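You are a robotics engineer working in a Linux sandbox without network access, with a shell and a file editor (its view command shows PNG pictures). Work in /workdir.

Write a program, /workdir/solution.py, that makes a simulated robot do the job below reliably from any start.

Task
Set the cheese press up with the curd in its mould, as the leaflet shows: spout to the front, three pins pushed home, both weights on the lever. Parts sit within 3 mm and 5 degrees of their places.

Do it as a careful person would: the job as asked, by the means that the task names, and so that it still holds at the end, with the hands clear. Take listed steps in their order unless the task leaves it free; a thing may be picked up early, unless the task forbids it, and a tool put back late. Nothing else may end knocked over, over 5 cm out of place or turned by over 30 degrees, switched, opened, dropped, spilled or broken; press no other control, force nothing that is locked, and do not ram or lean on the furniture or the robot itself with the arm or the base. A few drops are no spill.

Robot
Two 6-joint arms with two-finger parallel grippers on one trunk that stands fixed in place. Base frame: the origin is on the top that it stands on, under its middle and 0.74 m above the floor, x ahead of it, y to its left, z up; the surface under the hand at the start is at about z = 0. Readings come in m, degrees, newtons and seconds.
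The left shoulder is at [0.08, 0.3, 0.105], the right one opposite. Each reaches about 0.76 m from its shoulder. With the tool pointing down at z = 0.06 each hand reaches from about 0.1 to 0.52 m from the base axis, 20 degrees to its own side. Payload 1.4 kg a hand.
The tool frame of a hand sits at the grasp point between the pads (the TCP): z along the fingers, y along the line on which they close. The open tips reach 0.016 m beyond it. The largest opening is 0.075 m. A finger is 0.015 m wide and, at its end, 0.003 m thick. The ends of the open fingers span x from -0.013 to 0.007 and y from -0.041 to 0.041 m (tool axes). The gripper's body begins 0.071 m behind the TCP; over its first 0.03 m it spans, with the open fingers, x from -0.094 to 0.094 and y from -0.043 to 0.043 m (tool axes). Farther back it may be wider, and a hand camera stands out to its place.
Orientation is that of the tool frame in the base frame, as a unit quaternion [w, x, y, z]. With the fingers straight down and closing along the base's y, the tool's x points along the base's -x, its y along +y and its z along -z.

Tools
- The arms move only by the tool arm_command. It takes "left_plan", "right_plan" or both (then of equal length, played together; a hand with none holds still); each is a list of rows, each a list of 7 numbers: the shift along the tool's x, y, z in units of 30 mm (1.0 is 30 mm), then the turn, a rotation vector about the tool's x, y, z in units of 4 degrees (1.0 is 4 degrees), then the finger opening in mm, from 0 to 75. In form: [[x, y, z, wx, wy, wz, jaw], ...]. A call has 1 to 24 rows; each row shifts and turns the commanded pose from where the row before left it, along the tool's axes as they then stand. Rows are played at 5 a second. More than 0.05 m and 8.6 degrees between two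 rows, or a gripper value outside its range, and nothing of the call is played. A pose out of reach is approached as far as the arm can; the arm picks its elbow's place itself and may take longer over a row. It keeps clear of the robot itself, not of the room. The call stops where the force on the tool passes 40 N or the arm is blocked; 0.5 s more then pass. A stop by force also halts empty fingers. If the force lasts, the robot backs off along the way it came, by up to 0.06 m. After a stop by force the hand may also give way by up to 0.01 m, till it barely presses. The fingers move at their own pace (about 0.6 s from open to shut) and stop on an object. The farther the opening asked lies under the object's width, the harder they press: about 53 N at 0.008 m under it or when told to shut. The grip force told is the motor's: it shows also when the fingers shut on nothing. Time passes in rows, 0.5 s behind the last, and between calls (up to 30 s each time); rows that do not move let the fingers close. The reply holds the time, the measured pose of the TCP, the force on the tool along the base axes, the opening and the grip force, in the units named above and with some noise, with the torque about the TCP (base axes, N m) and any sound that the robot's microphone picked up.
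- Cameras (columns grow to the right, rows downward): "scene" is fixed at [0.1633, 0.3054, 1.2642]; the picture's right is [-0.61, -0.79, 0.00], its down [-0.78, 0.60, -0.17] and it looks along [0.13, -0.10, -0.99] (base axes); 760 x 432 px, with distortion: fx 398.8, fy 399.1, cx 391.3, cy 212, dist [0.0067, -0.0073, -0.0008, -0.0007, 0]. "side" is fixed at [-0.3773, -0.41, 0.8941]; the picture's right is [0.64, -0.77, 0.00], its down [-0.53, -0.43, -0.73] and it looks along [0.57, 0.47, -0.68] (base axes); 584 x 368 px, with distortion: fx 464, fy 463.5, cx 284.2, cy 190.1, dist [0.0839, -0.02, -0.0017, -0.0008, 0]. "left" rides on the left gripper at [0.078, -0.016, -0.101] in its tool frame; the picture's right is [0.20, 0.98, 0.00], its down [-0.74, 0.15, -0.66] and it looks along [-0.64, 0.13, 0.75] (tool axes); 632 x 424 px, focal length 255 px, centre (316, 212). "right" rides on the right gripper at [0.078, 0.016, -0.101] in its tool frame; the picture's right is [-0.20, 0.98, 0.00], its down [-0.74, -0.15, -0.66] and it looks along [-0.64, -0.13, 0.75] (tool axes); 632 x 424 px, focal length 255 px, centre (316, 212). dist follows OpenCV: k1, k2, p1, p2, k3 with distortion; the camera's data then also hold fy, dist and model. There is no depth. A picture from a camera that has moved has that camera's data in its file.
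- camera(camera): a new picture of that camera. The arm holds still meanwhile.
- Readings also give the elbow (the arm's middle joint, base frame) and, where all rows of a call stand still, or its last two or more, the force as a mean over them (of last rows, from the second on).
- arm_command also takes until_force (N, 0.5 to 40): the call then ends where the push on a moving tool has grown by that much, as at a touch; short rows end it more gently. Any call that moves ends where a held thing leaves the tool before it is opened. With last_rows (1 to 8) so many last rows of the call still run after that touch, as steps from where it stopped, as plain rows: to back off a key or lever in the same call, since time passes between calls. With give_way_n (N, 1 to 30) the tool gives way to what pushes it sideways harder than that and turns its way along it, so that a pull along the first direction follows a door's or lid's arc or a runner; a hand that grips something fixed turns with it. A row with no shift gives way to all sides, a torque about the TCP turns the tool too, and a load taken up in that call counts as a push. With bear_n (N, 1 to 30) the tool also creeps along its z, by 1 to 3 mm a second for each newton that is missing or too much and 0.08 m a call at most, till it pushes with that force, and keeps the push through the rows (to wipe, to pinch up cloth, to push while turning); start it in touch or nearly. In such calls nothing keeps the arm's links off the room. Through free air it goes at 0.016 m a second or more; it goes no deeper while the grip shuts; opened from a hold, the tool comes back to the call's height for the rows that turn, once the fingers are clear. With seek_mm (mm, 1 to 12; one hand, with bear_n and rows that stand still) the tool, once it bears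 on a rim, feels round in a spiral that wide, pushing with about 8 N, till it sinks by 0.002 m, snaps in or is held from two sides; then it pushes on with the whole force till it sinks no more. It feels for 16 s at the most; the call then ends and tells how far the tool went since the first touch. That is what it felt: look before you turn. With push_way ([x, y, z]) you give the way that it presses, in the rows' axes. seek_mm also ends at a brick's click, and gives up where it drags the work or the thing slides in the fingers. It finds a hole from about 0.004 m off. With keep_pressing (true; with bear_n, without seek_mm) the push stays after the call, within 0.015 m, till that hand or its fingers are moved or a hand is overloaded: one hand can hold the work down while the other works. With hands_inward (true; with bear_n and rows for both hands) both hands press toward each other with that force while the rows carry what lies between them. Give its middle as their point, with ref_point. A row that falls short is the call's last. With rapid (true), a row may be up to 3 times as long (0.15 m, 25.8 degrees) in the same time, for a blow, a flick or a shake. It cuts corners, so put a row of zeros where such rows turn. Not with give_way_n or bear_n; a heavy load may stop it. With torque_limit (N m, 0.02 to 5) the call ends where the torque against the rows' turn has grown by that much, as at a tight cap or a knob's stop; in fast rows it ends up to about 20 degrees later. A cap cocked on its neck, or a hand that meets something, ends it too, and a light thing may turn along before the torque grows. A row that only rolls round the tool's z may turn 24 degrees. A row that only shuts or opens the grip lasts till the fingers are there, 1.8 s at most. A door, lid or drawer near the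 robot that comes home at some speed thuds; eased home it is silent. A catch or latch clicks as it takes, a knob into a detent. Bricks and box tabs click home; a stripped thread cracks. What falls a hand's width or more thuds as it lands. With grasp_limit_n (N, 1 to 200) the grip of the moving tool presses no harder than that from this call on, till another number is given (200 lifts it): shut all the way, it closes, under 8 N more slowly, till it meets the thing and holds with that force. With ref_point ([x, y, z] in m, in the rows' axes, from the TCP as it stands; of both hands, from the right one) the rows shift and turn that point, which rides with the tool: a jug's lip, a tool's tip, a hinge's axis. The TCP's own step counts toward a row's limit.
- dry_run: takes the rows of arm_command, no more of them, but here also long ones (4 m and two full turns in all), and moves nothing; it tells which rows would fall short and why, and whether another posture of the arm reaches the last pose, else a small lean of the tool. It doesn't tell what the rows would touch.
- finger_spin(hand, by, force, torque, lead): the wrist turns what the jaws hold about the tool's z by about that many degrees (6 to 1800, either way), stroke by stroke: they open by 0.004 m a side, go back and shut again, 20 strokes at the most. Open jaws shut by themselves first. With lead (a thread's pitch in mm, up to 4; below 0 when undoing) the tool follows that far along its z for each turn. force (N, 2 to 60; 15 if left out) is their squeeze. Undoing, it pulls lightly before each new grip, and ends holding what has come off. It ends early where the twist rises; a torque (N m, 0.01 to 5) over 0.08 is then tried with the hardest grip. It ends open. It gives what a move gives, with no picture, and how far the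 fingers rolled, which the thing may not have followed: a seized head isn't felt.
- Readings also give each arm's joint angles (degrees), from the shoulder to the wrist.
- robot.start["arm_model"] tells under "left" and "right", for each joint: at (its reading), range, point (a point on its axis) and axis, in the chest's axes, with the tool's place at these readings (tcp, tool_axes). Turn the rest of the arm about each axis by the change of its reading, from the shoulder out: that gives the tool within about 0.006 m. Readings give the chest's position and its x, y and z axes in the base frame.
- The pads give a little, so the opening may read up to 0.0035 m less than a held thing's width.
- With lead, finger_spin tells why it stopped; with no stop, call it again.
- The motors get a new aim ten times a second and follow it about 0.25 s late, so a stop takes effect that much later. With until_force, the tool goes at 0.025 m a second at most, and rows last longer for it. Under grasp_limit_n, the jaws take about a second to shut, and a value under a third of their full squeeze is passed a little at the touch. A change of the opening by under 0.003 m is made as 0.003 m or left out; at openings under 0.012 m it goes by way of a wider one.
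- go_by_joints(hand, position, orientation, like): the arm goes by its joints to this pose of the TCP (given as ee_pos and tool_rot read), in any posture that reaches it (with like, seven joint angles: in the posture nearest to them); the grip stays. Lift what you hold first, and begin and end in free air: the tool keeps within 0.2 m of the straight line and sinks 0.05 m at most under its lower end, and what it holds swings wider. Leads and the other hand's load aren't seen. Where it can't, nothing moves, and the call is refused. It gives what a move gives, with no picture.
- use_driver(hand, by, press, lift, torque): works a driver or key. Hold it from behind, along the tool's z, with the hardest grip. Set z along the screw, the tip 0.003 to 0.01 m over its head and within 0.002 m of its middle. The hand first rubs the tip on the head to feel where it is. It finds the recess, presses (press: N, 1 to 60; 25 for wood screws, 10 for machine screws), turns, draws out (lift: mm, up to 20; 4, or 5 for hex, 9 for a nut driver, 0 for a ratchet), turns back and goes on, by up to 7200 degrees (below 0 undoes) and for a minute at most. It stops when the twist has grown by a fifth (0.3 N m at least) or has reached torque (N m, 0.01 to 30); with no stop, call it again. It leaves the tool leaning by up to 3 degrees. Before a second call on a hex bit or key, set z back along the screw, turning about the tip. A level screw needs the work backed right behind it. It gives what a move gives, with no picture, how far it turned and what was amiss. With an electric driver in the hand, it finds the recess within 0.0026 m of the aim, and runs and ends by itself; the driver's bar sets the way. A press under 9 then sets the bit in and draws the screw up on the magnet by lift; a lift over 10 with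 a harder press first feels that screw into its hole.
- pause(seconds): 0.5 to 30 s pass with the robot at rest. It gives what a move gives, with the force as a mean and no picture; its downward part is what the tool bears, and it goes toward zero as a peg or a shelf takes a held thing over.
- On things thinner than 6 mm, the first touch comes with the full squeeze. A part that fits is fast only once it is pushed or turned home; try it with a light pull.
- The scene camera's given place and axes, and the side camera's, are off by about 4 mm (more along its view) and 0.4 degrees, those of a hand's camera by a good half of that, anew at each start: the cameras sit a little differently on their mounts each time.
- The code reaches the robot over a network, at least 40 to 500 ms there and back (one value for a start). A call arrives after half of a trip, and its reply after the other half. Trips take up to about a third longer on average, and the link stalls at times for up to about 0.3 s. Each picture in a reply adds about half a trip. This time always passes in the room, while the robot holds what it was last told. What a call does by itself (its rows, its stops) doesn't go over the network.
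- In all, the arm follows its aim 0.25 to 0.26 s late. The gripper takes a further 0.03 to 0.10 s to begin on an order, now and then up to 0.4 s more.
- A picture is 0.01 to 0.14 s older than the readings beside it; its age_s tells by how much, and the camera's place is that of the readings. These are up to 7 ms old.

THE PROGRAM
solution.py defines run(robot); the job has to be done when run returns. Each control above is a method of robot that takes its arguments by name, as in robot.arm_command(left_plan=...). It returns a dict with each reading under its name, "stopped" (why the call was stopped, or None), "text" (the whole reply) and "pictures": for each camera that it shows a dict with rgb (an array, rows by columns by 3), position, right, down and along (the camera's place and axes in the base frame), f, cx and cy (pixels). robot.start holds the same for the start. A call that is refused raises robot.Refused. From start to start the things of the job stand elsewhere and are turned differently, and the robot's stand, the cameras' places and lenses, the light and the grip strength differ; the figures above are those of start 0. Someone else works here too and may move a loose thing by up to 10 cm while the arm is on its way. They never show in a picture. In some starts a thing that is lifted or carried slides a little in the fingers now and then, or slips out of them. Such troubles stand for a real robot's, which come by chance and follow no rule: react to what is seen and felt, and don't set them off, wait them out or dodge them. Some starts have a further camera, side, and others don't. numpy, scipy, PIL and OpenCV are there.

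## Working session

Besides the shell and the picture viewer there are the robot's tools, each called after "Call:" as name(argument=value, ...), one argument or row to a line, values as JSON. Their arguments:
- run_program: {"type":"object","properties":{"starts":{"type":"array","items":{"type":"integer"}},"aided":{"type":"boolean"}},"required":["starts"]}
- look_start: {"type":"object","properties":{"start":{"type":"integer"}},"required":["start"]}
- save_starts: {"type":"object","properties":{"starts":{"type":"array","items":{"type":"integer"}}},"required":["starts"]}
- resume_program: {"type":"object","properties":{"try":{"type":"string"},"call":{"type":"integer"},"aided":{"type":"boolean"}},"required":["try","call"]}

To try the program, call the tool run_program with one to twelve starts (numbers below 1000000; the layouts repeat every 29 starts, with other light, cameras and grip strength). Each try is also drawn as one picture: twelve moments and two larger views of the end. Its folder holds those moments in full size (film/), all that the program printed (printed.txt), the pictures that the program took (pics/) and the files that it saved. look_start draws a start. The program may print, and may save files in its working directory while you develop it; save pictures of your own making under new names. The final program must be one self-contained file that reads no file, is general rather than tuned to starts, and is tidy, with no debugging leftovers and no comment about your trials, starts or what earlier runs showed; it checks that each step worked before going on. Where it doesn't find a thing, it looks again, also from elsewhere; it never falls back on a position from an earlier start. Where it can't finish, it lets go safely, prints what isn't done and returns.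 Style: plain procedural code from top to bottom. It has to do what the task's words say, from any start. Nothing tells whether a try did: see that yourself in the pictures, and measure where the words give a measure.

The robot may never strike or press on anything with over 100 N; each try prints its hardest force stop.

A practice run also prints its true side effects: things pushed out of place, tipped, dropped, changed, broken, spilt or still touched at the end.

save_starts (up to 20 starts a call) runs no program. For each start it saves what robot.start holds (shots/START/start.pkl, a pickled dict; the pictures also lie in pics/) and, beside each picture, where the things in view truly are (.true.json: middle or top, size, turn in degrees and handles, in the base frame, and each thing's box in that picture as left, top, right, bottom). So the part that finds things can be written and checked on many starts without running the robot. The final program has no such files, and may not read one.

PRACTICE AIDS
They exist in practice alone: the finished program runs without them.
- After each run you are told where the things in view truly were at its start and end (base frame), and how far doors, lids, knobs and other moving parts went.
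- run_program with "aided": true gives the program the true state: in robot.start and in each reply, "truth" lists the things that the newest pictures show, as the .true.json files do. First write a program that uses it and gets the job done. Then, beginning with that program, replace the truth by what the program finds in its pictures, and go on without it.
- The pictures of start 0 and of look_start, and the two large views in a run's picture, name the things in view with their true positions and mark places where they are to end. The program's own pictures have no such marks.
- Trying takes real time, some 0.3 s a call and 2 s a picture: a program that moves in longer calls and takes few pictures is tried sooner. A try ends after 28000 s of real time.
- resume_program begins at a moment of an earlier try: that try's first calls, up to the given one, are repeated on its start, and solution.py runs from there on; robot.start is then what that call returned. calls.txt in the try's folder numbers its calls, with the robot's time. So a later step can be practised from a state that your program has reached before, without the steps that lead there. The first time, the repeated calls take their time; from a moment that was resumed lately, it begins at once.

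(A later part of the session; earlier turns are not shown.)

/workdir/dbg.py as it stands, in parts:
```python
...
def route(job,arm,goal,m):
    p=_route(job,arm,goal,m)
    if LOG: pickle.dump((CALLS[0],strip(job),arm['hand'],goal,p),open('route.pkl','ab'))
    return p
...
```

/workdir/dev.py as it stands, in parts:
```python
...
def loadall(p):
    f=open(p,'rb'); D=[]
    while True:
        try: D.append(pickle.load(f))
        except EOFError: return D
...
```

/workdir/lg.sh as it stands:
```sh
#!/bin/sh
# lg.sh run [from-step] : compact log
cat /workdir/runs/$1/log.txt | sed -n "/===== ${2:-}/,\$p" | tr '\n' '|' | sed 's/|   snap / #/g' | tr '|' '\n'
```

Call:
run_program(
  starts=[126,127,128,130,132,133,134,136,140,117,118,119],
  aided=true,
)

```text
start 126: the program ran to its end; ended at 1204 s after 733 calls; force stops 0; side effects: none; picture: runs/039_start126/film.png
truly, at the start (base frame, m): steel whey tray middle [0.358, 0.636, 0.009], turned -107.0 degrees; white cheese mould middle [0.22, 0.469, 0.039], turned -64.0 degrees; fresh curd middle [0.366, 0.429, 0.035], turned -89.0 degrees; green follower middle [0.172, 0.368, 0.017], turned 101.0 degrees; oak cross beam middle [0.14, 0.108, 0.012], turned -100.0 degrees; red press pin middle [0.254, 0.064, 0.008], turned -111.0 degrees; red press pin middle [0.252, -0.016, 0.008], turned -121.0 degrees; red press pin middle [0.399, -0.011, 0.008], turned 44.0 degrees; beech plunger middle [0.242, 0.31, 0.037], turned -91.0 degrees; ash lever middle [0.588, -0.024, 0.028], turned -74.0 degrees; iron press weight middle [0.135, -0.146, 0.009], turned -108.0 degrees; iron press weight middle [0.314, -0.214, 0.009], turned -100.0 degrees; curd stand middle [0.366, 0.429, 0.003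], turned -89.0 degrees; plunger stand middle [0.233, 0.235, 0.013], turned -90.0 degrees; cheese press leaflet middle [0.601, 0.602, 0.133], turned -81.0 degrees
truly, at the end (base frame, m): steel whey tray middle [0.345, 0.221, 0.031], turned -90.0 degrees; white cheese mould middle [0.357, 0.221, 0.065], turned -126.0 degrees; fresh curd middle [0.357, 0.222, 0.055], turned -125.0 degrees; green follower middle [0.357, 0.22, 0.101], turned 5.0 degrees; oak cross beam middle [0.358, 0.22, 0.152], turned -90.0 degrees; red press pin middle [0.346, 0.32, 0.152], turned -89.0 degrees; red press pin middle [0.346, 0.12, 0.152], turned -90.0 degrees; red press pin middle [0.356, 0.32, 0.206], turned -90.0 degrees; beech plunger middle [0.359, 0.219, 0.154], turned -134.0 degrees; ash lever middle [0.358, 0.205, 0.218], turned -90.0 degrees; iron press weight middle [0.358, 0.084, 0.229], turned -30.0 degrees; iron press weight middle [0.358, 0.084, 0.212], turned -88.0 degrees; separator disc middle [0.163, -0.776, 0.013], turned -90.0 degrees; separator disc middle [0.255, -0.776, 0.013], turned -90.0 degrees; separator disc middle [0.163, -0.869, 0.013], turned -90.0 degrees; separator disc middle [0.255, -0.869, 0.013], turned -90.0 degrees
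The cheese press is set up.

start 127: the program ran to its end; ended at 1321 s after 706 calls; force stops 0; side effects: none; picture: runs/039_start127/film.png
truly, at the start (base frame, m): steel whey tray middle [0.377, 0.31, 0.009], turned 119.0 degrees; white cheese mould middle [0.348, 0.148, 0.039], turned -89.0 degrees; fresh curd middle [0.472, 0.136, 0.035], turned -74.0 degrees; green follower middle [0.108, 0.085, 0.017], turned 54.0 degrees; oak cross beam middle [0.184, -0.261, 0.012], turned -78.0 degrees; red press pin middle [0.474, -0.228, 0.008], turned -56.0 degrees; red press pin middle [0.304, -0.307, 0.008], turned -76.0 degrees; red press pin middle [0.309, -0.38, 0.008], turned -82.0 degrees; beech plunger middle [0.22, 0.168, 0.037], turned 22.0 degrees; ash lever middle [0.464, -0.431, 0.028], turned -107.0 degrees; iron press weight middle [0.28, -0.441, 0.009], turned -81.0 degrees; iron press weight middle [0.361, -0.454, 0.009], turned -83.0 degrees; curd stand middle [0.472, 0.136, 0.003], turned -74.0 degrees; cheese press leaflet middle [0.648, 0.311, 0.133], turned -93.0 degrees; plunger stand middle [0.233, -0.065, 0.013], turned -90.0 degrees
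truly, at the end (base frame, m): steel whey tray middle [0.345, -0.08, 0.031], turned -90.0 degrees; white cheese mould middle [0.359, -0.081, 0.065], turned -129.0 degrees; fresh curd middle [0.36, -0.08, 0.055], turned -103.0 degrees; green follower middle [0.359, -0.081, 0.101], turned 6.0 degrees; oak cross beam middle [0.359, -0.08, 0.152], turned -90.0 degrees; red press pin middle [0.346, 0.02, 0.152], turned -90.0 degrees; red press pin middle [0.355, 0.02, 0.205], turned -90.0 degrees; red press pin middle [0.346, -0.18, 0.152], turned -90.0 degrees; beech plunger middle [0.359, -0.081, 0.154], turned -11.0 degrees; ash lever middle [0.358, -0.095, 0.218], turned -90.0 degrees; iron press weight middle [0.359, -0.216, 0.212], turned -14.0 degrees; iron press weight middle [0.359, -0.216, 0.229], turned -43.0 degrees
The cheese press is set up.

start 128: the program ran to its end; ended at 1187 s after 748 calls; force stops 0; side effects: none; picture: runs/039_start128/film.png
truly, at the start (base frame, m): steel whey tray middle [0.164, 0.592, 0.009], turned -154.0 degrees; white cheese mould middle [0.241, 0.429, 0.039], turned -104.0 degrees; fresh curd middle [0.386, 0.463, 0.035], turned -41.0 degrees; green follower middle [0.476, 0.108, 0.017], turned 99.0 degrees; oak cross beam middle [0.223, 0.018, 0.012], turned -98.0 degrees; red press pin middle [0.45, -0.007, 0.008], turned -114.0 degrees; red press pin middle [0.326, 0.037, 0.008], turned -76.0 degrees; red press pin middle [0.331, -0.083, 0.008], turned -73.0 degrees; beech plunger middle [0.149, 0.187, 0.037], turned -174.0 degrees; ash lever middle [0.588, -0.038, 0.028], turned -80.0 degrees; iron press weight middle [0.258, -0.188, 0.009], turned -71.0 degrees; iron press weight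 middle [0.376, -0.17, 0.009], turned -23.0 degrees; plunger stand middle [0.233, 0.235, 0.013], turned -90.0 degrees; curd stand middle [0.37, 0.491, 0.003], turned -87.0 degrees; cheese press leaflet middle [0.594, 0.609, 0.133], turned -79.0 degrees
truly, at the end (base frame, m): steel whey tray middle [0.345, 0.22, 0.031], turned -90.0 degrees; white cheese mould middle [0.359, 0.22, 0.065], turned -156.0 degrees; fresh curd middle [0.359, 0.22, 0.055], turned -83.0 degrees; green follower middle [0.359, 0.22, 0.101], turned 60.0 degrees; oak cross beam middle [0.359, 0.22, 0.152], turned -90.0 degrees; red press pin middle [0.346, 0.32, 0.152], turned -90.0 degrees; red press pin middle [0.356, 0.32, 0.206], turned -90.0 degrees; red press pin middle [0.346, 0.12, 0.152], turned -89.0 degrees; beech plunger middle [0.359, 0.219, 0.154], turned -180.0 degrees; ash lever middle [0.358, 0.205, 0.218], turned -90.0 degrees; iron press weight middle [0.358, 0.084, 0.212], turned -53.0 degrees; iron press weight middle [0.359, 0.085, 0.229], turned -9.0 degrees; separator disc middle [0.163, -0.776, 0.013], turned -90.0 degrees; separator disc middle [0.255, -0.776, 0.013], turned -90.0 degrees; separator disc middle [0.163, -0.869, 0.013], turned -90.0 degrees; separator disc middle [0.255, -0.869, 0.013], turned -90.0 degrees
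mould, try 1: the mould is not where it was seen
The cheese press is set up.

start 130: the program ran to its end; ended at 1287 s after 691 calls; force stops 0; side effects: none; picture: runs/039_start130/film.png
truly, at the start (base frame, m): steel whey tray middle [0.355, 0.364, 0.009], turned 21.0 degrees; white cheese mould middle [0.219, 0.182, 0.039], turned -59.0 degrees; fresh curd middle [0.359, 0.14, 0.035], turned -59.0 degrees; green follower middle [0.223, -0.198, 0.017], turned 130.0 degrees; oak cross beam middle [0.281, -0.596, 0.012], turned -152.0 degrees; red press pin middle [0.317, -0.264, 0.008], turned -92.0 degrees; red press pin middle [0.239, -0.313, 0.008], turned -101.0 degrees; red press pin middle [0.385, -0.319, 0.008], turned -64.0 degrees; beech plunger middle [0.447, -0.17, 0.037], turned -84.0 degrees; ash lever middle [0.515, -0.36, 0.028], turned 75.0 degrees; iron press weight middle [0.243, -0.452, 0.009], turned -112.0 degrees; iron press weight middle [0.343, -0.45, 0.009], turned 42.0 degrees; curd stand middle [0.371, 0.135, 0.003], turned -60.0 degrees; cheese press leaflet middle [0.621, 0.211, 0.133], turned -88.0 degrees; plunger stand middle [0.233, -0.065, 0.013], turned -90.0 degrees
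truly, at the end (base frame, m): steel whey tray middle [0.345, -0.08, 0.031], turned -90.0 degrees; white cheese mould middle [0.359, -0.08, 0.065], turned -115.0 degrees; fresh curd middle [0.359, -0.08, 0.055], turned -89.0 degrees; green follower middle [0.359, -0.079, 0.101], turned 153.0 degrees; oak cross beam middle [0.359, -0.08, 0.152], turned -90.0 degrees; red press pin middle [0.346, -0.18, 0.152], turned -90.0 degrees; red press pin middle [0.356, 0.02, 0.206], turned -90.0 degrees; red press pin middle [0.346, 0.02, 0.152], turned -91.0 degrees; beech plunger middle [0.359, -0.08, 0.154], turned -154.0 degrees; ash lever middle [0.358, -0.095, 0.218], turned -90.0 degrees; iron press weight middle [0.358, -0.216, 0.229], turned -46.0 degrees; iron press weight middle [0.358, -0.216, 0.212], turned 101.0 degrees
The cheese press is set up.

start 132: the program ran to its end; ended at 1504 s after 781 calls; force stops 0; side effects: none; picture: runs/039_start132/film.png
truly, at the start (base frame, m): steel whey tray middle [0.334, 0.386, 0.009], turned 104.0 degrees; white cheese mould middle [0.156, 0.168, 0.039], turned -76.0 degrees; fresh curd middle [0.426, 0.225, 0.035], turned 46.0 degrees; green follower middle [0.247, 0.141, 0.017], turned -98.0 degrees; oak cross beam middle [0.178, -0.145, 0.012], turned -102.0 degrees; red press pin middle [0.291, -0.183, 0.008], turned -70.0 degrees; red press pin middle [0.328, -0.242, 0.008], turned -102.0 degrees; red press pin middle [0.354, -0.309, 0.008], turned 114.0 degrees; beech plunger middle [0.485, -0.033, 0.037], turned 96.0 degrees; ash lever middle [0.518, -0.241, 0.028], turned -119.0 degrees; iron press weight middle [0.257, -0.382, 0.009], turned -94.0 degrees; iron press weight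 middle [0.346, -0.404, 0.009], turned -56.0 degrees; curd stand middle [0.406, 0.234, 0.003], turned -86.0 degrees; cheese press leaflet middle [0.617, 0.309, 0.133], turned -80.0 degrees; plunger stand middle [0.233, 0.035, 0.013], turned -90.0 degrees
truly, at the end (base frame, m): steel whey tray middle [0.344, 0.02, 0.031], turned -90.0 degrees; white cheese mould middle [0.357, 0.02, 0.065], turned -65.0 degrees; fresh curd middle [0.356, 0.02, 0.055], turned 4.0 degrees; green follower middle [0.356, 0.021, 0.101], turned -114.0 degrees; oak cross beam middle [0.359, 0.02, 0.152], turned -90.0 degrees; red press pin middle [0.346, -0.08, 0.152], turned 127.0 degrees; red press pin middle [0.355, 0.12, 0.206], turned -90.0 degrees; red press pin middle [0.346, 0.12, 0.152], turned -90.0 degrees; beech plunger middle [0.359, 0.02, 0.154], turned 71.0 degrees; ash lever middle [0.359, 0.006, 0.218], turned -89.0 degrees; iron press weight middle [0.361, -0.114, 0.229], turned -24.0 degrees; iron press weight middle [0.361, -0.114, 0.212], turned -1.0 degrees
right pin, try 1: the right arm was stopped: stopped in row 5 (right hand): the held thing left the tool; the commanded pose is now the measured one
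The cheese press is set up.

start 133: the program ran to its end; ended at 1374 s after 722 calls; force stops 0; side effects: none; picture: runs/039_start133/film.png
truly, at the start (base frame, m): steel whey tray middle [0.322, 0.504, 0.009], turned 80.0 degrees; white cheese mould middle [0.243, 0.291, 0.039], turned 96.0 degrees; fresh curd middle [0.382, 0.294, 0.035], turned -81.0 degrees; green follower middle [0.166, 0.177, 0.017], turned -111.0 degrees; oak cross beam middle [0.154, -0.109, 0.012], turned 76.0 degrees; red press pin middle [0.406, -0.109, 0.008], turned -62.0 degrees; red press pin middle [0.375, -0.19, 0.008], turned -91.0 degrees; red press pin middle [0.268, -0.184, 0.008], turned -75.0 degrees; beech plunger middle [0.542, 0.045, 0.037], turned 61.0 degrees; ash lever middle [0.511, -0.181, 0.028], turned -106.0 degrees; iron press weight middle [0.28, -0.303, 0.009], turned -92.0 degrees; iron press weight middle [0.376, -0.338, 0.009], turned -75.0 degrees; curd stand middle [0.382, 0.294, 0.003], turned -81.0 degrees; cheese press leaflet middle [0.607, 0.465, 0.133], turned -83.0 degrees; plunger stand middle [0.233, 0.085, 0.013], turned -90.0 degrees
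truly, at the end (base frame, m): steel whey tray middle [0.345, 0.071, 0.031], turned -91.0 degrees; white cheese mould middle [0.358, 0.071, 0.065], turned 52.0 degrees; green follower middle [0.358, 0.072, 0.101], turned -146.0 degrees; oak cross beam middle [0.359, 0.07, 0.152], turned -90.0 degrees; red press pin middle [0.346, 0.17, 0.152], turned -91.0 degrees; red press pin middle [0.346, -0.03, 0.152], turned -90.0 degrees; red press pin middle [0.356, 0.17, 0.206], turned -90.0 degrees; beech plunger middle [0.359, 0.07, 0.154], turned 49.0 degrees; ash lever middle [0.358, 0.055, 0.218], turned -90.0 degrees; iron press weight middle [0.358, -0.065, 0.212], turned -44.0 degrees; iron press weight middle [0.358, -0.066, 0.229], turned -46.0 degrees; separator disc middle [0.163, -0.926, 0.013], turned -90.0 degrees
The cheese press is set up.

start 134: the program ran to its end; ended at 1300 s after 795 calls; force stops 0; side effects: none; picture: runs/039_start134/film.png
truly, at the start (base frame, m): steel whey tray middle [0.291, 0.556, 0.009], turned -18.0 degrees; white cheese mould middle [0.197, 0.316, 0.039], turned 82.0 degrees; fresh curd middle [0.375, 0.322, 0.035], turned -88.0 degrees; green follower middle [0.482, 0.221, 0.017], turned 54.0 degrees; oak cross beam middle [0.165, -0.076, 0.012], turned -122.0 degrees; red press pin middle [0.333, -0.072, 0.008], turned 140.0 degrees; red press pin middle [0.35, -0.131, 0.008], turned -90.0 degrees; red press pin middle [0.455, -0.114, 0.008], turned -61.0 degrees; beech plunger middle [0.12, 0.174, 0.037], turned -87.0 degrees; ash lever middle [0.557, -0.179, 0.028], turned -95.0 degrees; iron press weight middle [0.201, -0.259, 0.009], turned -100.0 degrees; iron press weight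 middle [0.324, -0.318, 0.009], turned -76.0 degrees; curd stand middle [0.375, 0.322, 0.003], turned -88.0 degrees; plunger stand middle [0.233, 0.135, 0.013], turned -90.0 degrees; cheese press leaflet middle [0.664, 0.437, 0.133], turned -91.0 degrees
truly, at the end (base frame, m): steel whey tray middle [0.344, 0.12, 0.031], turned -90.0 degrees; white cheese mould middle [0.358, 0.12, 0.065], turned 21.0 degrees; fresh curd middle [0.36, 0.121, 0.055], turned -113.0 degrees; green follower middle [0.358, 0.12, 0.101], turned 65.0 degrees; oak cross beam middle [0.359, 0.12, 0.152], turned -90.0 degrees; red press pin middle [0.355, 0.22, 0.206], turned -90.0 degrees; red press pin middle [0.346, 0.22, 0.152], turned -89.0 degrees; red press pin middle [0.346, 0.02, 0.152], turned -90.0 degrees; beech plunger middle [0.359, 0.119, 0.154], turned -138.0 degrees; ash lever middle [0.357, 0.105, 0.218], turned -90.0 degrees; iron press weight middle [0.356, -0.016, 0.229], turned -73.0 degrees; iron press weight middle [0.356, -0.016, 0.212], turned -24.0 degrees; separator disc middle [0.163, -0.876, 0.013], turned -90.0 degrees
lever, try 1: the lever has slipped out of the fingers
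The cheese press is set up.

start 136: the program ran to its end; ended at 1585 s after 808 calls; force stops 0; side effects: none; picture: runs/039_start136/film.png
truly, at the start (base frame, m): steel whey tray middle [0.185, 0.618, 0.009], turned 35.0 degrees; white cheese mould middle [0.215, 0.379, 0.039], turned -68.0 degrees; fresh curd middle [0.414, 0.43, 0.035], turned 27.0 degrees; green follower middle [0.496, 0.211, 0.017], turned 4.0 degrees; oak cross beam middle [0.111, 0.038, 0.012], turned 89.0 degrees; red press pin middle [0.286, 0.046, 0.008], turned -82.0 degrees; red press pin middle [0.268, -0.024, 0.008], turned -115.0 degrees; red press pin middle [0.335, -0.074, 0.008], turned -85.0 degrees; beech plunger middle [0.153, 0.23, 0.037], turned -99.0 degrees; ash lever middle [0.446, -0.094, 0.028], turned -82.0 degrees; iron press weight middle [0.173, -0.187, 0.009], turned -60.0 degrees; iron press weight middle [0.29, -0.174, 0.009], turned -54.0 degrees; curd stand middle [0.397, 0.451, 0.003], turned -82.0 degrees; plunger stand middle [0.233, 0.235, 0.013], turned -90.0 degrees; cheese press leaflet middle [0.577, 0.55, 0.133], turned -87.0 degrees
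truly, at the end (base frame, m): steel whey tray middle [0.344, 0.22, 0.031], turned -89.0 degrees; white cheese mould middle [0.358, 0.22, 0.065], turned -137.0 degrees; fresh curd middle [0.359, 0.221, 0.055], turned -2.0 degrees; green follower middle [0.357, 0.219, 0.101], turned 28.0 degrees; oak cross beam middle [0.359, 0.22, 0.152], turned 90.0 degrees; red press pin middle [0.346, 0.12, 0.152], turned -90.0 degrees; red press pin middle [0.346, 0.32, 0.152], turned -90.0 degrees; red press pin middle [0.355, 0.32, 0.206], turned -90.0 degrees; beech plunger middle [0.358, 0.22, 0.154], turned -139.0 degrees; ash lever middle [0.358, 0.205, 0.218], turned -90.0 degrees; iron press weight middle [0.359, 0.083, 0.212], turned -29.0 degrees; iron press weight middle [0.359, 0.084, 0.229], turned -30.0 degrees; separator disc middle [0.163, -0.776, 0.013], turned -90.0 degrees; separator disc middle [0.255, -0.776, 0.013], turned -90.0 degrees; separator disc middle [0.163, -0.869, 0.013], turned -90.0 degrees; separator disc middle [0.255, -0.869, 0.013], turned -90.0 degrees
The mould has come out of its seat.
The cheese press is set up.

start 140: the program ran to its end; ended at 1255 s after 719 calls; force stops 0; side effects: none; picture: runs/039_start140/film.png
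truly, at the start (base frame, m): steel whey tray middle [0.25, 0.055, 0.009], turned -163.0 degrees; white cheese mould middle [0.308, -0.079, 0.039], turned -90.0 degrees; fresh curd middle [0.404, -0.037, 0.035], turned -83.0 degrees; green follower middle [0.25, -0.482, 0.017], turned -113.0 degrees; oak cross beam middle [0.101, -0.555, 0.012], turned 114.0 degrees; red press pin middle [0.438, -0.471, 0.008], turned -59.0 degrees; red press pin middle [0.452, -0.559, 0.008], turned -113.0 degrees; red press pin middle [0.266, -0.572, 0.008], turned -115.0 degrees; beech plunger middle [0.193, -0.139, 0.037], turned -29.0 degrees; ash lever middle [0.569, -0.549, 0.028], turned -81.0 degrees; iron press weight middle [0.267, -0.647, 0.009], turned -88.0 degrees; iron press weight middle [0.369, -0.641, 0.009], turned -105.0 degrees; cheese press leaflet middle [0.591, 0.1, 0.133], turned -83.0 degrees; curd stand middle [0.404, -0.037, 0.003], turned -83.0 degrees; plunger stand middle [0.222, -0.173, 0.013], turned -123.0 degrees
truly, at the end (base frame, m): steel whey tray middle [0.345, -0.28, 0.031], turned -90.0 degrees; white cheese mould middle [0.359, -0.28, 0.065], turned -122.0 degrees; fresh curd middle [0.361, -0.281, 0.055], turned -98.0 degrees; green follower middle [0.359, -0.279, 0.101], turned -73.0 degrees; oak cross beam middle [0.359, -0.281, 0.152], turned 90.0 degrees; red press pin middle [0.346, -0.38, 0.152], turned -91.0 degrees; red press pin middle [0.346, -0.18, 0.152], turned -90.0 degrees; red press pin middle [0.355, -0.18, 0.206], turned -90.0 degrees; beech plunger middle [0.359, -0.281, 0.154], turned -62.0 degrees; ash lever middle [0.358, -0.295, 0.218], turned -90.0 degrees; iron press weight middle [0.36, -0.415, 0.212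], turned -76.0 degrees; iron press weight middle [0.359, -0.415, 0.229], turned -65.0 degrees
The cheese press is set up.

start 117: the program ran to its end; ended at 1241 s after 701 calls; force stops 0; side effects: none; picture: runs/039_start117/film.png
truly, at the start (base frame, m): steel whey tray middle [0.434, 0.236, 0.009], turned 60.0 degrees; white cheese mould middle [0.291, 0.057, 0.039], turned -179.0 degrees; fresh curd middle [0.394, 0.018, 0.035], turned 99.0 degrees; green follower middle [0.129, 0.084, 0.017], turned 2.0 degrees; oak cross beam middle [0.219, -0.392, 0.012], turned -112.0 degrees; red press pin middle [0.45, -0.337, 0.008], turned -65.0 degrees; red press pin middle [0.376, -0.418, 0.008], turned -91.0 degrees; red press pin middle [0.362, -0.471, 0.008], turned -112.0 degrees; beech plunger middle [0.13, -0.181, 0.037], turned -64.0 degrees; ash lever middle [0.552, -0.372, 0.028], turned -76.0 degrees; iron press weight middle [0.376, -0.629, 0.009], turned -91.0 degrees; iron press weight middle [0.355, -0.551, 0.009], turned 87.0 degrees; curd stand middle [0.412, 0.044, 0.003], turned -93.0 degrees; cheese press leaflet middle [0.642, 0.106, 0.133], turned -91.0 degrees; plunger stand middle [0.233, -0.165, 0.013], turned -90.0 degrees
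truly, at the end (base frame, m): steel whey tray middle [0.344, -0.18, 0.031], turned -90.0 degrees; white cheese mould middle [0.359, -0.18, 0.065], turned 138.0 degrees; fresh curd middle [0.36, -0.179, 0.055], turned 70.0 degrees; green follower middle [0.358, -0.18, 0.101], turned -74.0 degrees; oak cross beam middle [0.359, -0.18, 0.152], turned 90.0 degrees; red press pin middle [0.346, -0.28, 0.152], turned -90.0 degrees; red press pin middle [0.355, -0.08, 0.206], turned 90.0 degrees; red press pin middle [0.346, -0.08, 0.152], turned -90.0 degrees; beech plunger middle [0.359, -0.18, 0.154], turned -77.0 degrees; ash lever middle [0.359, -0.195, 0.218], turned -90.0 degrees; iron press weight middle [0.359, -0.316, 0.229], turned -50.0 degrees; iron press weight middle [0.36, -0.316, 0.212], turned 159.0 degrees
right pin, try 1: the right arm was stopped: stopped in row 6 (right hand): the held thing left the tool; the commanded pose is now the measured one
lever pin, try 1: the right arm was stopped: stopped in row 15 (right hand): the held thing left the tool; the commanded pose is now the measured one
The cheese press is set up.

start 118: the program ran to its end; ended at 824 s after 309 calls; force stops 0; side effects: press beam is still touched; picture: runs/039_start118/film.png
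truly, at the start (base frame, m): steel whey tray middle [0.298, 0.083, 0.009], turned -80.0 degrees; white cheese mould middle [0.198, -0.152, 0.039], turned -109.0 degrees; fresh curd middle [0.411, -0.068, 0.035], turned -93.0 degrees; green follower middle [0.047, -0.116, 0.017], turned -179.0 degrees; oak cross beam middle [0.25, -0.468, 0.012], turned -91.0 degrees; red press pin middle [0.415, -0.48, 0.008], turned -62.0 degrees; red press pin middle [0.354, -0.535, 0.008], turned -88.0 degrees; red press pin middle [0.425, -0.588, 0.008], turned -73.0 degrees; beech plunger middle [0.181, -0.435, 0.037], turned -28.0 degrees; ash lever middle [0.543, -0.541, 0.028], turned -92.0 degrees; iron press weight middle [0.174, -0.634, 0.009], turned -122.0 degrees; iron press weight middle [0.32, -0.665, 0.009], turned 0.0 degrees; plunger stand middle [0.233, -0.265, 0.013], turned -90.0 degrees; cheese press leaflet middle [0.621, 0.005, 0.133], turned -100.0 degrees; curd stand middle [0.411, -0.068, 0.003], turned -93.0 degrees
truly, at the end (base frame, m): steel whey tray middle [0.346, -0.28, 0.031], turned -90.0 degrees; white cheese mould middle [0.358, -0.279, 0.065], turned -146.0 degrees; fresh curd middle [0.359, -0.279, 0.055], turned -124.0 degrees; green follower middle [0.358, -0.278, 0.101], turned 121.0 degrees; oak cross beam middle [0.219, -0.392, 0.259], turned 117.0 degrees; red press pin middle [0.415, -0.48, 0.008], turned -62.0 degrees; red press pin middle [0.354, -0.535, 0.008], turned -88.0 degrees; red press pin middle [0.425, -0.588, 0.008], turned -73.0 degrees; beech plunger middle [0.181, -0.435, 0.037], turned -28.0 degrees; ash lever middle [0.543, -0.541, 0.028], turned -92.0 degrees; iron press weight middle [0.174, -0.634, 0.009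], turned -122.0 degrees; iron press weight middle [0.32, -0.665, 0.009], turned 0.0 degrees; plunger stand middle [0.233, -0.265, 0.013], turned -90.0 degrees; curd stand middle [0.411, -0.068, 0.003], turned -93.0 degrees
beam, try 1: the right arm was stopped: out of reach
beam, try 2: the right arm has not kept to its way
beam, try 3: the right arm was stopped: out of reach
beam, try 4: the right arm was stopped: out of reach
beam, try 5: the right arm was stopped: out of reach
beam, try 6: the right arm was stopped: out of reach
beam, try 7: the right arm was stopped: out of reach
beam, try 8: the right arm was stopped: out of reach
beam, try 9: the right arm was stopped: out of reach
Stopped: the beam could not be set.
While clearing the hands: the right arm was stopped: out of reach
While clearing the hands: the right arm was stopped: out of reach
While clearing the hands: the right arm was stopped: out of reach
While clearing the hands: the right arm was stopped: out of reach
Not done: beam, left pin, right pin, plunger, lever, lever pin, first weight, second weight.

start 119: the program ran to its end; ended at 1439 s after 802 calls; force stops 0; side effects: none; picture: runs/039_start119/film.png
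truly, at the start (base frame, m): steel whey tray middle [0.258, 0.451, 0.009], turned 94.0 degrees; white cheese mould middle [0.17, 0.24, 0.039], turned -64.0 degrees; fresh curd middle [0.366, 0.243, 0.035], turned -76.0 degrees; green follower middle [0.087, 0.056, 0.017], turned 8.0 degrees; oak cross beam middle [0.146, -0.158, 0.012], turned 92.0 degrees; red press pin middle [0.393, -0.188, 0.008], turned -85.0 degrees; red press pin middle [0.245, -0.195, 0.008], turned -113.0 degrees; red press pin middle [0.386, -0.294, 0.008], turned -84.0 degrees; beech plunger middle [0.546, 0.013, 0.037], turned -9.0 degrees; ash lever middle [0.513, -0.231, 0.028], turned -69.0 degrees; iron press weight middle [0.265, -0.361, 0.009], turned -124.0 degrees; iron press weight middle [0.381, -0.372, 0.009], turned 37.0 degrees; curd stand middle [0.366, 0.243, 0.003], turned -76.0 degrees; cheese press leaflet middle [0.595, 0.287, 0.133], turned -102.0 degrees; plunger stand middle [0.233, 0.035, 0.013], turned -90.0 degrees
truly, at the end (base frame, m): steel whey tray middle [0.345, 0.022, 0.031], turned -92.0 degrees; white cheese mould middle [0.357, 0.022, 0.065], turned -98.0 degrees; fresh curd middle [0.358, 0.023, 0.055], turned -120.0 degrees; green follower middle [0.356, 0.021, 0.101], turned -13.0 degrees; oak cross beam middle [0.359, 0.02, 0.152], turned 90.0 degrees; red press pin middle [0.346, -0.08, 0.152], turned -90.0 degrees; red press pin middle [0.346, 0.12, 0.152], turned -90.0 degrees; red press pin middle [0.355, 0.12, 0.206], turned -90.0 degrees; beech plunger middle [0.359, 0.019, 0.154], turned -9.0 degrees; ash lever middle [0.358, 0.005, 0.218], turned -90.0 degrees; iron press weight middle [0.358, -0.115, 0.212], turned -41.0 degrees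; iron press weight middle [0.358, -0.116, 0.229], turned 96.0 degrees
follower, try 1: the follower is not where it was seen
right pin, try 1: the pin is no longer where it was seen
The cheese press is set up.
```

```bash
cd /workdir; ./lg.sh 039_start118 beam | grep -E "^(grip|travel|ODD|stop|SETB|aside|in hand)" | cut -c1-330 | head -12; ./lg.sh 039_start132 'first weight' | grep -E "^(=====|onto|feed|release|seated|entered)" | cut -c1-130; sed -n 125,195p s/f_plan.py
```

```text
grip beam right 0.53 True 0.00 [0.0 90.0 21.0]
travel left 28.00 2 115 0
travel right 28.00 11 57 0
in hand 0.91 106 45.80 [0.8 0.1 -0.8 0.0 -0.3 -0.2] E[-1.6 -3.0 -1.5 y-0.2] #137
stop -1.00 0.64 True
travel right 28.00 14 144 0
ODD call 273 right 67.53 61.83 [-167.1 -41.9 112.5 156.3 106.4 89.9] right hand out of reach, approached as far as the arm can: row 14 (row 14: the arm can't take that pose from this posture; short by 0.006 m and 5.0 degrees) right joints allow a turn about the tool's z of: [50.0, -60.0]
SETBACK the right arm was stopped: out of reach
in hand 0.85 99 45.80 [-0.5 -0.1 0.3 0.0 0.1 0.0] E[-0.3 7.1 -3.9 y-9.7] #138
stop -1.00 0.64 True
travel right 28.00 9 185 10
ODD call 276 right 57.24 61.37 [-143.5 -41.7 112.9 154.3 88.2 98.6] right joints allow a turn about the tool's z of: [0.0, -40.0]
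===== first weight
onto 0.91 231 [-1.2 -0.8 0.8 0.4 -0.3 -0.0] E[5.3 3.1 1.5 y0.1] #306
onto 0.92 294 [0.3 -0.5 -0.1 -0.2 -0.1 -0.4] E[5.5 2.7 1.4 y-0.3] #308 #309
onto 0.91 281 [-0.7 -0.0 -0.6 0.3 0.5 0.1] E[5.1 2.6 0.9 y-0.1] #312 #313
onto 0.91 281 [0.1 -0.0 -0.0 0.0 -0.1 -0.0] E[5.2 2.6 0.9 y-0.2] #316 #317
feed 34.35 34.63 1.32 [1.1 -0.5 -0.0 -0.2 -0.5 0.1] [-1.2 -0.5 -4.1] None
onto 0.93 261 [0.6 0.2 0.1 -0.0 -0.4 0.6] E[4.6 1.8 1.0 y0.5] #320 #321
entered 34.38 0.20
feed 24.38 23.38 0.21 [-0.2 0.2 -0.0 -0.4 -0.3 0.0] [0.7 1.1 -1.0] None
feed 14.38 13.75 0.45 [0.3 0.3 0.0 -0.5 -0.3 0.1] [1.5 1.5 -0.7] None
feed 4.38 3.02 0.38 [0.4 0.0 0.0 -0.4 -0.2 0.2] [0.9 1.5 -1.2] None
feed 1.50 0.51 0.71 [0.6 0.3 0.0 -0.4 -0.2 0.2] [1.7 0.9 -1.0] None
onto 0.92 190 [0.8 0.6 0.3 0.3 0.0 0.4] E[5.4 2.2 1.3 y-0.2] #324 #325
release 0.79 1.07
onto 0.88 182 [-0.2 -0.4 -0.5 0.5 0.0 -0.2] E[5.2 2.6 0.8 y-0.3] #328 #329
seated first weight [109.9] 0.89 1.05 E[6.2 2.2 -0.2] #330 #331
===== second weight
onto 0.90 133 [-0.3 -0.3 0.4 0.0 0.2 0.2] E[5.0 2.3 1.2 y-0.1] #334
onto 0.87 166 [0.5 2.3 -0.1 -0.3 0.0 -0.4] E[5.5 4.7 1.1 y-0.6] #336 #337
onto 0.88 164 [-0.2 0.1 -0.3 -0.0 0.4 0.1] E[5.4 4.8 0.9 y-0.5] #340 #341
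feed 17 21.08 3.20 [2.7 1.2 -0.0 0.2 -1.3 -0.2] [0.4 -0.1 4.4] None
onto 0.92 155 [1.1 0.4 -0.9 0.4 0.3 0.6] E[5.7 5.1 1.0 y0.1] #344 #345
entered 23.34 0.45
onto 0.91 162 [-0.2 0.9 0.9 -0.3 -0.1 -0.2] E[5.4 5.1 1.9 y-0.1] #348 #349
onto 0.88 160 [-0.1 -0.2 -0.1 -0.0 -0.0 0.0] E[5.3 4.9 1.8 y-0.1] #352 #353
onto 0.87 161 [0.0 -0.0 0.0 0.0 0.1 0.0] E[5.4 4.9 1.8 y-0.1] #356 #357
onto 0.89 160 [0.0 -0.2 -0.1 -0.0 -0.0 0.0] E[5.4 4.7 1.7 y-0.1] #360 #361
feed 17 18.47 1.14 [-0.4 -1.1 -0.0 -0.2 -0.3 -0.1] [0.4 -0.8 -1.1] None
feed 15.53 15.95 1.19 [-0.7 -0.9 -0.0 -0.3 -0.1 -0.3] [-0.7 -0.3 -2.5] None
onto 0.94 145 [0.4 -0.2 -0.1 0.0 0.0 0.3] E[5.8 4.5 0.6 y0.2] #364 #365
entered 16.49 1.96
feed 6.49 6.34 3.63 [-3.5 -1.0 -0.0 -0.2 -0.4 -0.3] [1.1 0.0 -1.0] None
feed 1.50 1.82 3.41 [-3.3 -1.0 -0.0 -0.3 -0.3 -0.3] [1.0 -0.4 -0.8] None
onto 0.86 146 [-1.3 -1.2 -0.1 0.0 0.0 -0.5] E[5.5 3.3 0.5 y0.7] #368 #369
release 1.58 0.93
onto 0.92 151 [0.8 -0.4 -0.2 0.2 -0.0 0.1] E[6.2 3.8 1.3 y-0.2] #372 #373
seated second weight [66.5 59.1 54.1 28.4] 0.51 0.23 E[5.8 2.2 0.2] #374 #375
def way_check(job, arm, ends, margin):
    """A function that tells what share of a straight move of the joints is free. Only what is tight at an end may be tight near it."""
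    around = surroundings(job, arm)
    at_ends = ball_gaps(arm, ends, *around)
    axis, least = (arm['grip'][:3, 2], np.cos(np.radians(18))) if gentle(arm) else (-UP, np.cos(np.radians(65)))
    least = min(least, (true_frames(arm, ends)[6][:, 2, :3] @ axis).min() - 0.05)

    def free(a, b):
        q = np.linspace(a, b, int(np.abs((b - a) * (1, 1, 1, 0.6, 0.6, 0.6)).max() / 1.5) + 2)
        away = np.abs((q[:, None] - ends) * (1, 1, 1, 0.6, 0.6, 0.3)).max(2)[..., None]
        needed = np.minimum((np.minimum(at_ends, 0.6 * margin) - 2 * MM + 0.04 * margin * away).min(1), margin)
        good = (ball_gaps(arm, q, *around) >= needed).all(1) & (true_frames(arm, q)[6][:, 2, :3] @ axis >= least)
        return 1.0 if good.all() else max(np.argmin(good) - 2, 0) / len(q)
    return free


def waypoints(arm, ends, rng):
    """Random joint readings between the ends, first near the straight way and then ever farther from it, mostly above it."""
    A, B = true_frames(arm, ends)[6]
    for i in range(300):
        s, spread = np.clip(rng.uniform(-0.3, 1.3), 0, 1), rng.uniform(0.1, 1) * min(0.4 + i / 30, 1)
        swerve = spread * rng.normal(size=6) * (0.09, 0.09, 0.04, 0.1, 0.1, 0.5) + (0, 0, rng.uniform(0, min(0.04 + i / 250, 0.3)), 0, 0, 0)
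        q = joints_for(arm, nudged(nudged(A, s * offset(B, A)), swerve))
        if i % 3 == 2 or joint_room(q[None])[0] < 2:
            q = ends[0] + s * (ends[1] - ends[0]) + 45 * spread * (rng.normal(size=6) * 0.7 - (0, 0.5, 0.2, 0, 0, 0))
        yield np.clip(q, LOWEST + (2, 2, 32, 2, 22, 2), HIGHEST - 2)


def search_way(arm, ends, free, rng):
    """Grows a tree of free moves from either end until the two meet, then cuts the corners."""
    trees = [[[ends[0]]], [[ends[1]]]]
    for i, aim in enumerate(waypoints(arm, ends, rng)):
        grown = []
        for tree in trees[::1 if i % 2 else -1]:
            branch = min(tree, key=lambda b: np.abs(b[-1] - aim).sum())
            share = free(branch[-1], aim)
            if share > 0:
                aim = branch[-1] + share * (aim - branch[-1])
                tree.append(branch + [aim])
                grown.append(share)
        if len(grown) == 2 and grown[1] == 1:
            break
    else:
        return None
    path = trees[0][-1] + trees[1][-1][-2::-1]
    for _ in range(25):
        i, j = np.sort(rng.integers(0, len(path) - 1, 2))
        a, b = (path[k] + rng.uniform() * (path[k + 1] - path[k]) for k in (i, j))
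        if i < j and free(a, b) == 1:
            path = path[:i + 1] + [a, b] + path[j + 1:]


def route(job, arm, goal, margin):
    """Joint readings that lead to the goal with this margin, or None. A load takes the shortest and lowest of several ways."""
    ends, rng = np.array([arm['q'], goal]), np.random.default_rng(1)
    if clearance(arm, ends[1:], *surroundings(job, arm))[0] < -8 * MM:
        return None
    free = way_check(job, arm, ends, margin)
    if free(*ends) == 1:
        return ends
    paths = [search_way(arm, ends, free, rng)]
    if paths[0] is None or not arm['holds']:
        return paths[0]
    paths += [search_way(arm, ends, free, rng) for _ in range(4)]
    tools = [(link_frames(arm['hand'], path)[6][:, :3, 3], path) for path in paths if path is not None]
    return min(tools, key=lambda t: np.linalg.norm(np.diff(t[0], axis=0), axis=1).sum() + 2 * t[0][:, 2].max())[1]
```

```bash
cd /workdir && ./lg.sh 039_start118 beam | grep -E "^(ODD)" | cut -c1-260 | sed -n 3,7p; sed -n 1,60p s/e_arm.py; python3 - <<'E'
exec(open('dev.py').read())
R=loadall('runs/039_start118/route.pkl')
for c,job,h,goal,p in R:
    if 268<=c<=274 and p is not None: print(c,h); print(p.round(0))
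E
```

```text
ODD call 279 right 39.29 60.09 [-132.4 -41.8 112.8 150.8 79.4 106.9] right hand out of reach, approached as far as the arm can: row 3 (row 3: joint 4 at its end (1 is at the shoulder); short by 0.009 m and 2.0 degrees) right joints allow a turn about the tool'
ODD call 282 right 28.38 59.77 [-142.2 -42.5 112.9 148.7 81.9 98.1] right hand out of reach, approached as far as the arm can: row 4 (row 4: joint 4 at its end (1 is at the shoulder); short by 0.005 m and 1.0 degrees) right joints allow a turn about the tool's
ODD call 285 right 12.19 58.85 [-141.0 -42.9 113.0 148.4 81.1 98.6] right hand out of reach, approached as far as the arm can: row 2 (row 2: joint 4 at its end (1 is at the shoulder); short by 0.007 m and 3.0 degrees) right joints allow a turn about the tool's
ODD call 288 right 13.75 59.13 [-138.1 -43.1 113.1 147.6 78.6 101.5] right hand out of reach, approached as far as the arm can: row 2 (row 2: joint 4 at its end (1 is at the shoulder); short by 0.007 m and 3.0 degrees) right joints allow a turn about the tool'
ODD call 291 right 20.67 60.67 [-141.0 -43.4 113.5 147.5 79.8 98.8] right hand out of reach, approached as far as the arm can: row 2 (row 2: joint 4 at its end (1 is at the shoulder); short by 0.005 m and 3.0 degrees) right joints allow a turn about the tool's
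# ---------------------------------------------------------------- the arms' kinematics and their errors
# An arm's calibration: six joint offsets (degrees), the shift (mm) and tilt (degrees) of its stand,
# four joints' sag under gravity (degrees per N m), and the shift and turn of its camera on the gripper.
# What is left over at the latest sight of the press is the arm's shift, which holds until it travels on.

SIDE = {'left': 1, 'right': -1}
LOWEST = np.array([-148.0, -88, 2, -88, 2, -118])
HIGHEST = np.array([173.0, 118, 175, 88, 178, 118])
CAL_MEAN = np.r_[np.zeros(10), -0.8, 0.07, 0.08, 0.25, 0.3, np.zeros(6)]
CAL_SIGMA = np.r_[1, 1, 1.5, 3.5, 1.5, 3, 15, 12, 5, 0.5, 0.5, 0.05, 0.1, 0.15, 0.3, 0.6, 0.6, 0.6, 0.25, 0.25, 0.25]
MASSES = ((1, 1.5, (0, 0, 0.13, 1)), (2, 1.0, (0.12, 0, 0.05, 1)), (3, 0.45, (0.03, 0, -0.05, 1)), (4, 0.4, (0, 0, -0.02, 1)), (5, 0.8, (0, 0, -0.08, 1)))


def link_frames(hand, q):
    """The frames of the six links and of the tool, as the readings tell them."""
    s = SIDE[hand]
    F = [hinge(2, -s * q[..., 0], (0.06, 0.3 * s, 0.105))]
    for T in (hinge(1, q[..., 1], (0.02, 0, 0)), hinge(1, q[..., 2] - 90, (0, 0, 0.264)), hinge(1, q[..., 3] - 90, (0.245, 0, 0.06)),
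              hinge(0, s * (q[..., 4] - 90), (0, 0, -0.074)), hinge(2, s * q[..., 5]), pose((-0.044, 0, -0.1662)) @ DOWN):
        F.append(F[-1] @ T)
    return F


def solve_joints(hand, T):
    s, x, z = SIDE[hand], T[..., :3, 0], T[..., :3, 2]
    wrist = T[..., :3, 3] - 0.044 * x - 0.1662 * z - (0.06, 0.3 * s, 0.105)
    bearing = np.arctan2(wrist[..., 1], wrist[..., 0])
    c, n = np.cos(bearing), np.sin(bearing)
    pitch = np.arctan2(z[..., 0] * c + z[..., 1] * n, -z[..., 2])
    r = np.hypot(wrist[..., 0], wrist[..., 1]) - 0.02 - 0.074 * np.sin(pitch)
    h = wrist[..., 2] + 0.074 * np.cos(pitch)
    upper, fore = 0.264, np.hypot(0.245, 0.06)
    k = (r * r + h * h - upper ** 2 - fore ** 2) / (2 * upper * fore)
    bend = np.arccos(np.where(np.abs(k) < 0.995, k, np.nan))
    shoulder = np.arctan2(r, h) - np.arctan2(fore * np.sin(bend), upper + fore * k)
    elbow = bend + np.arctan2(0.06, 0.245)
    back = -np.stack([c * np.cos(pitch), n * np.cos(pitch), np.sin(pitch)], -1)
    roll = np.arctan2(np.sum(np.cross(back, x) * z, -1), np.sum(back * x, -1))
    swing = np.arcsin(np.clip(z[..., 1] * c - z[..., 0] * n, -1, 1))
    return np.degrees(np.stack([-s * bearing, shoulder, elbow, np.pi - pitch - shoulder - elbow, np.pi / 2 + s * swing, -s * roll], -1))


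def joint_room(q):
    """Degrees left to the nearest joint limit, the elbow's full stretch and the wrist's gimbal lock included."""
    room = np.minimum(q - LOWEST, HIGHEST - q)
    room[..., 2] = np.minimum(room[..., 2], (q[..., 2] - 28) / 2)
    room[..., 4] -= 20
    return np.nan_to_num(room.min(-1), nan=-99.0)


def joint_errors(hand, q, cal):
    F, out = link_frames(hand, q), np.zeros(q.shape) + cal[:6]
    for j in range(1, 5):
        axis = F[j][..., :3, 1] if j < 4 else SIDE[hand] * F[j][..., :3, 0]
        moment = sum(9.81 * mass * ((F[k] @ np.array(middle))[..., :3] - F[j][..., :3, 3]) for k, mass, middle in MASSES if k >= j)
        out[..., j] += cal[10 + j] * (moment[..., 0] * axis[..., 1] - moment[..., 1] * axis[..., 0])
    return out


def stand(arm, cal):
271 right
[[ -58.   20.   94.   65.   90.   34.]
 [ -53.   18.   96.   64.   89.   29.]
 [ -52.   17.   96.   64.   89.   29.]
 [ -53.   17.   96.   64.   89.   29.]
 [ -49.   13.   95.   63.   88.   25.]
 [ -37.   -0.   91.   63.   87.   12.]
 [ -36.   -3.   89.   63.   87.   10.]
 [  54.  -83.  122.   84.   86. -116.]
 [  60.  -80.  123.   82.   85. -116.]
 [  84.  -69.  128.   74.   81. -116.]
 [  85.  -68.  128.   74.   81. -116.]
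 [  77.  -47.  139.   49.   79. -102.]
 [  77.  -47.  139.   49.   79. -102.]
 [  75.  -42.  139.   45.   76. -104.]]
```

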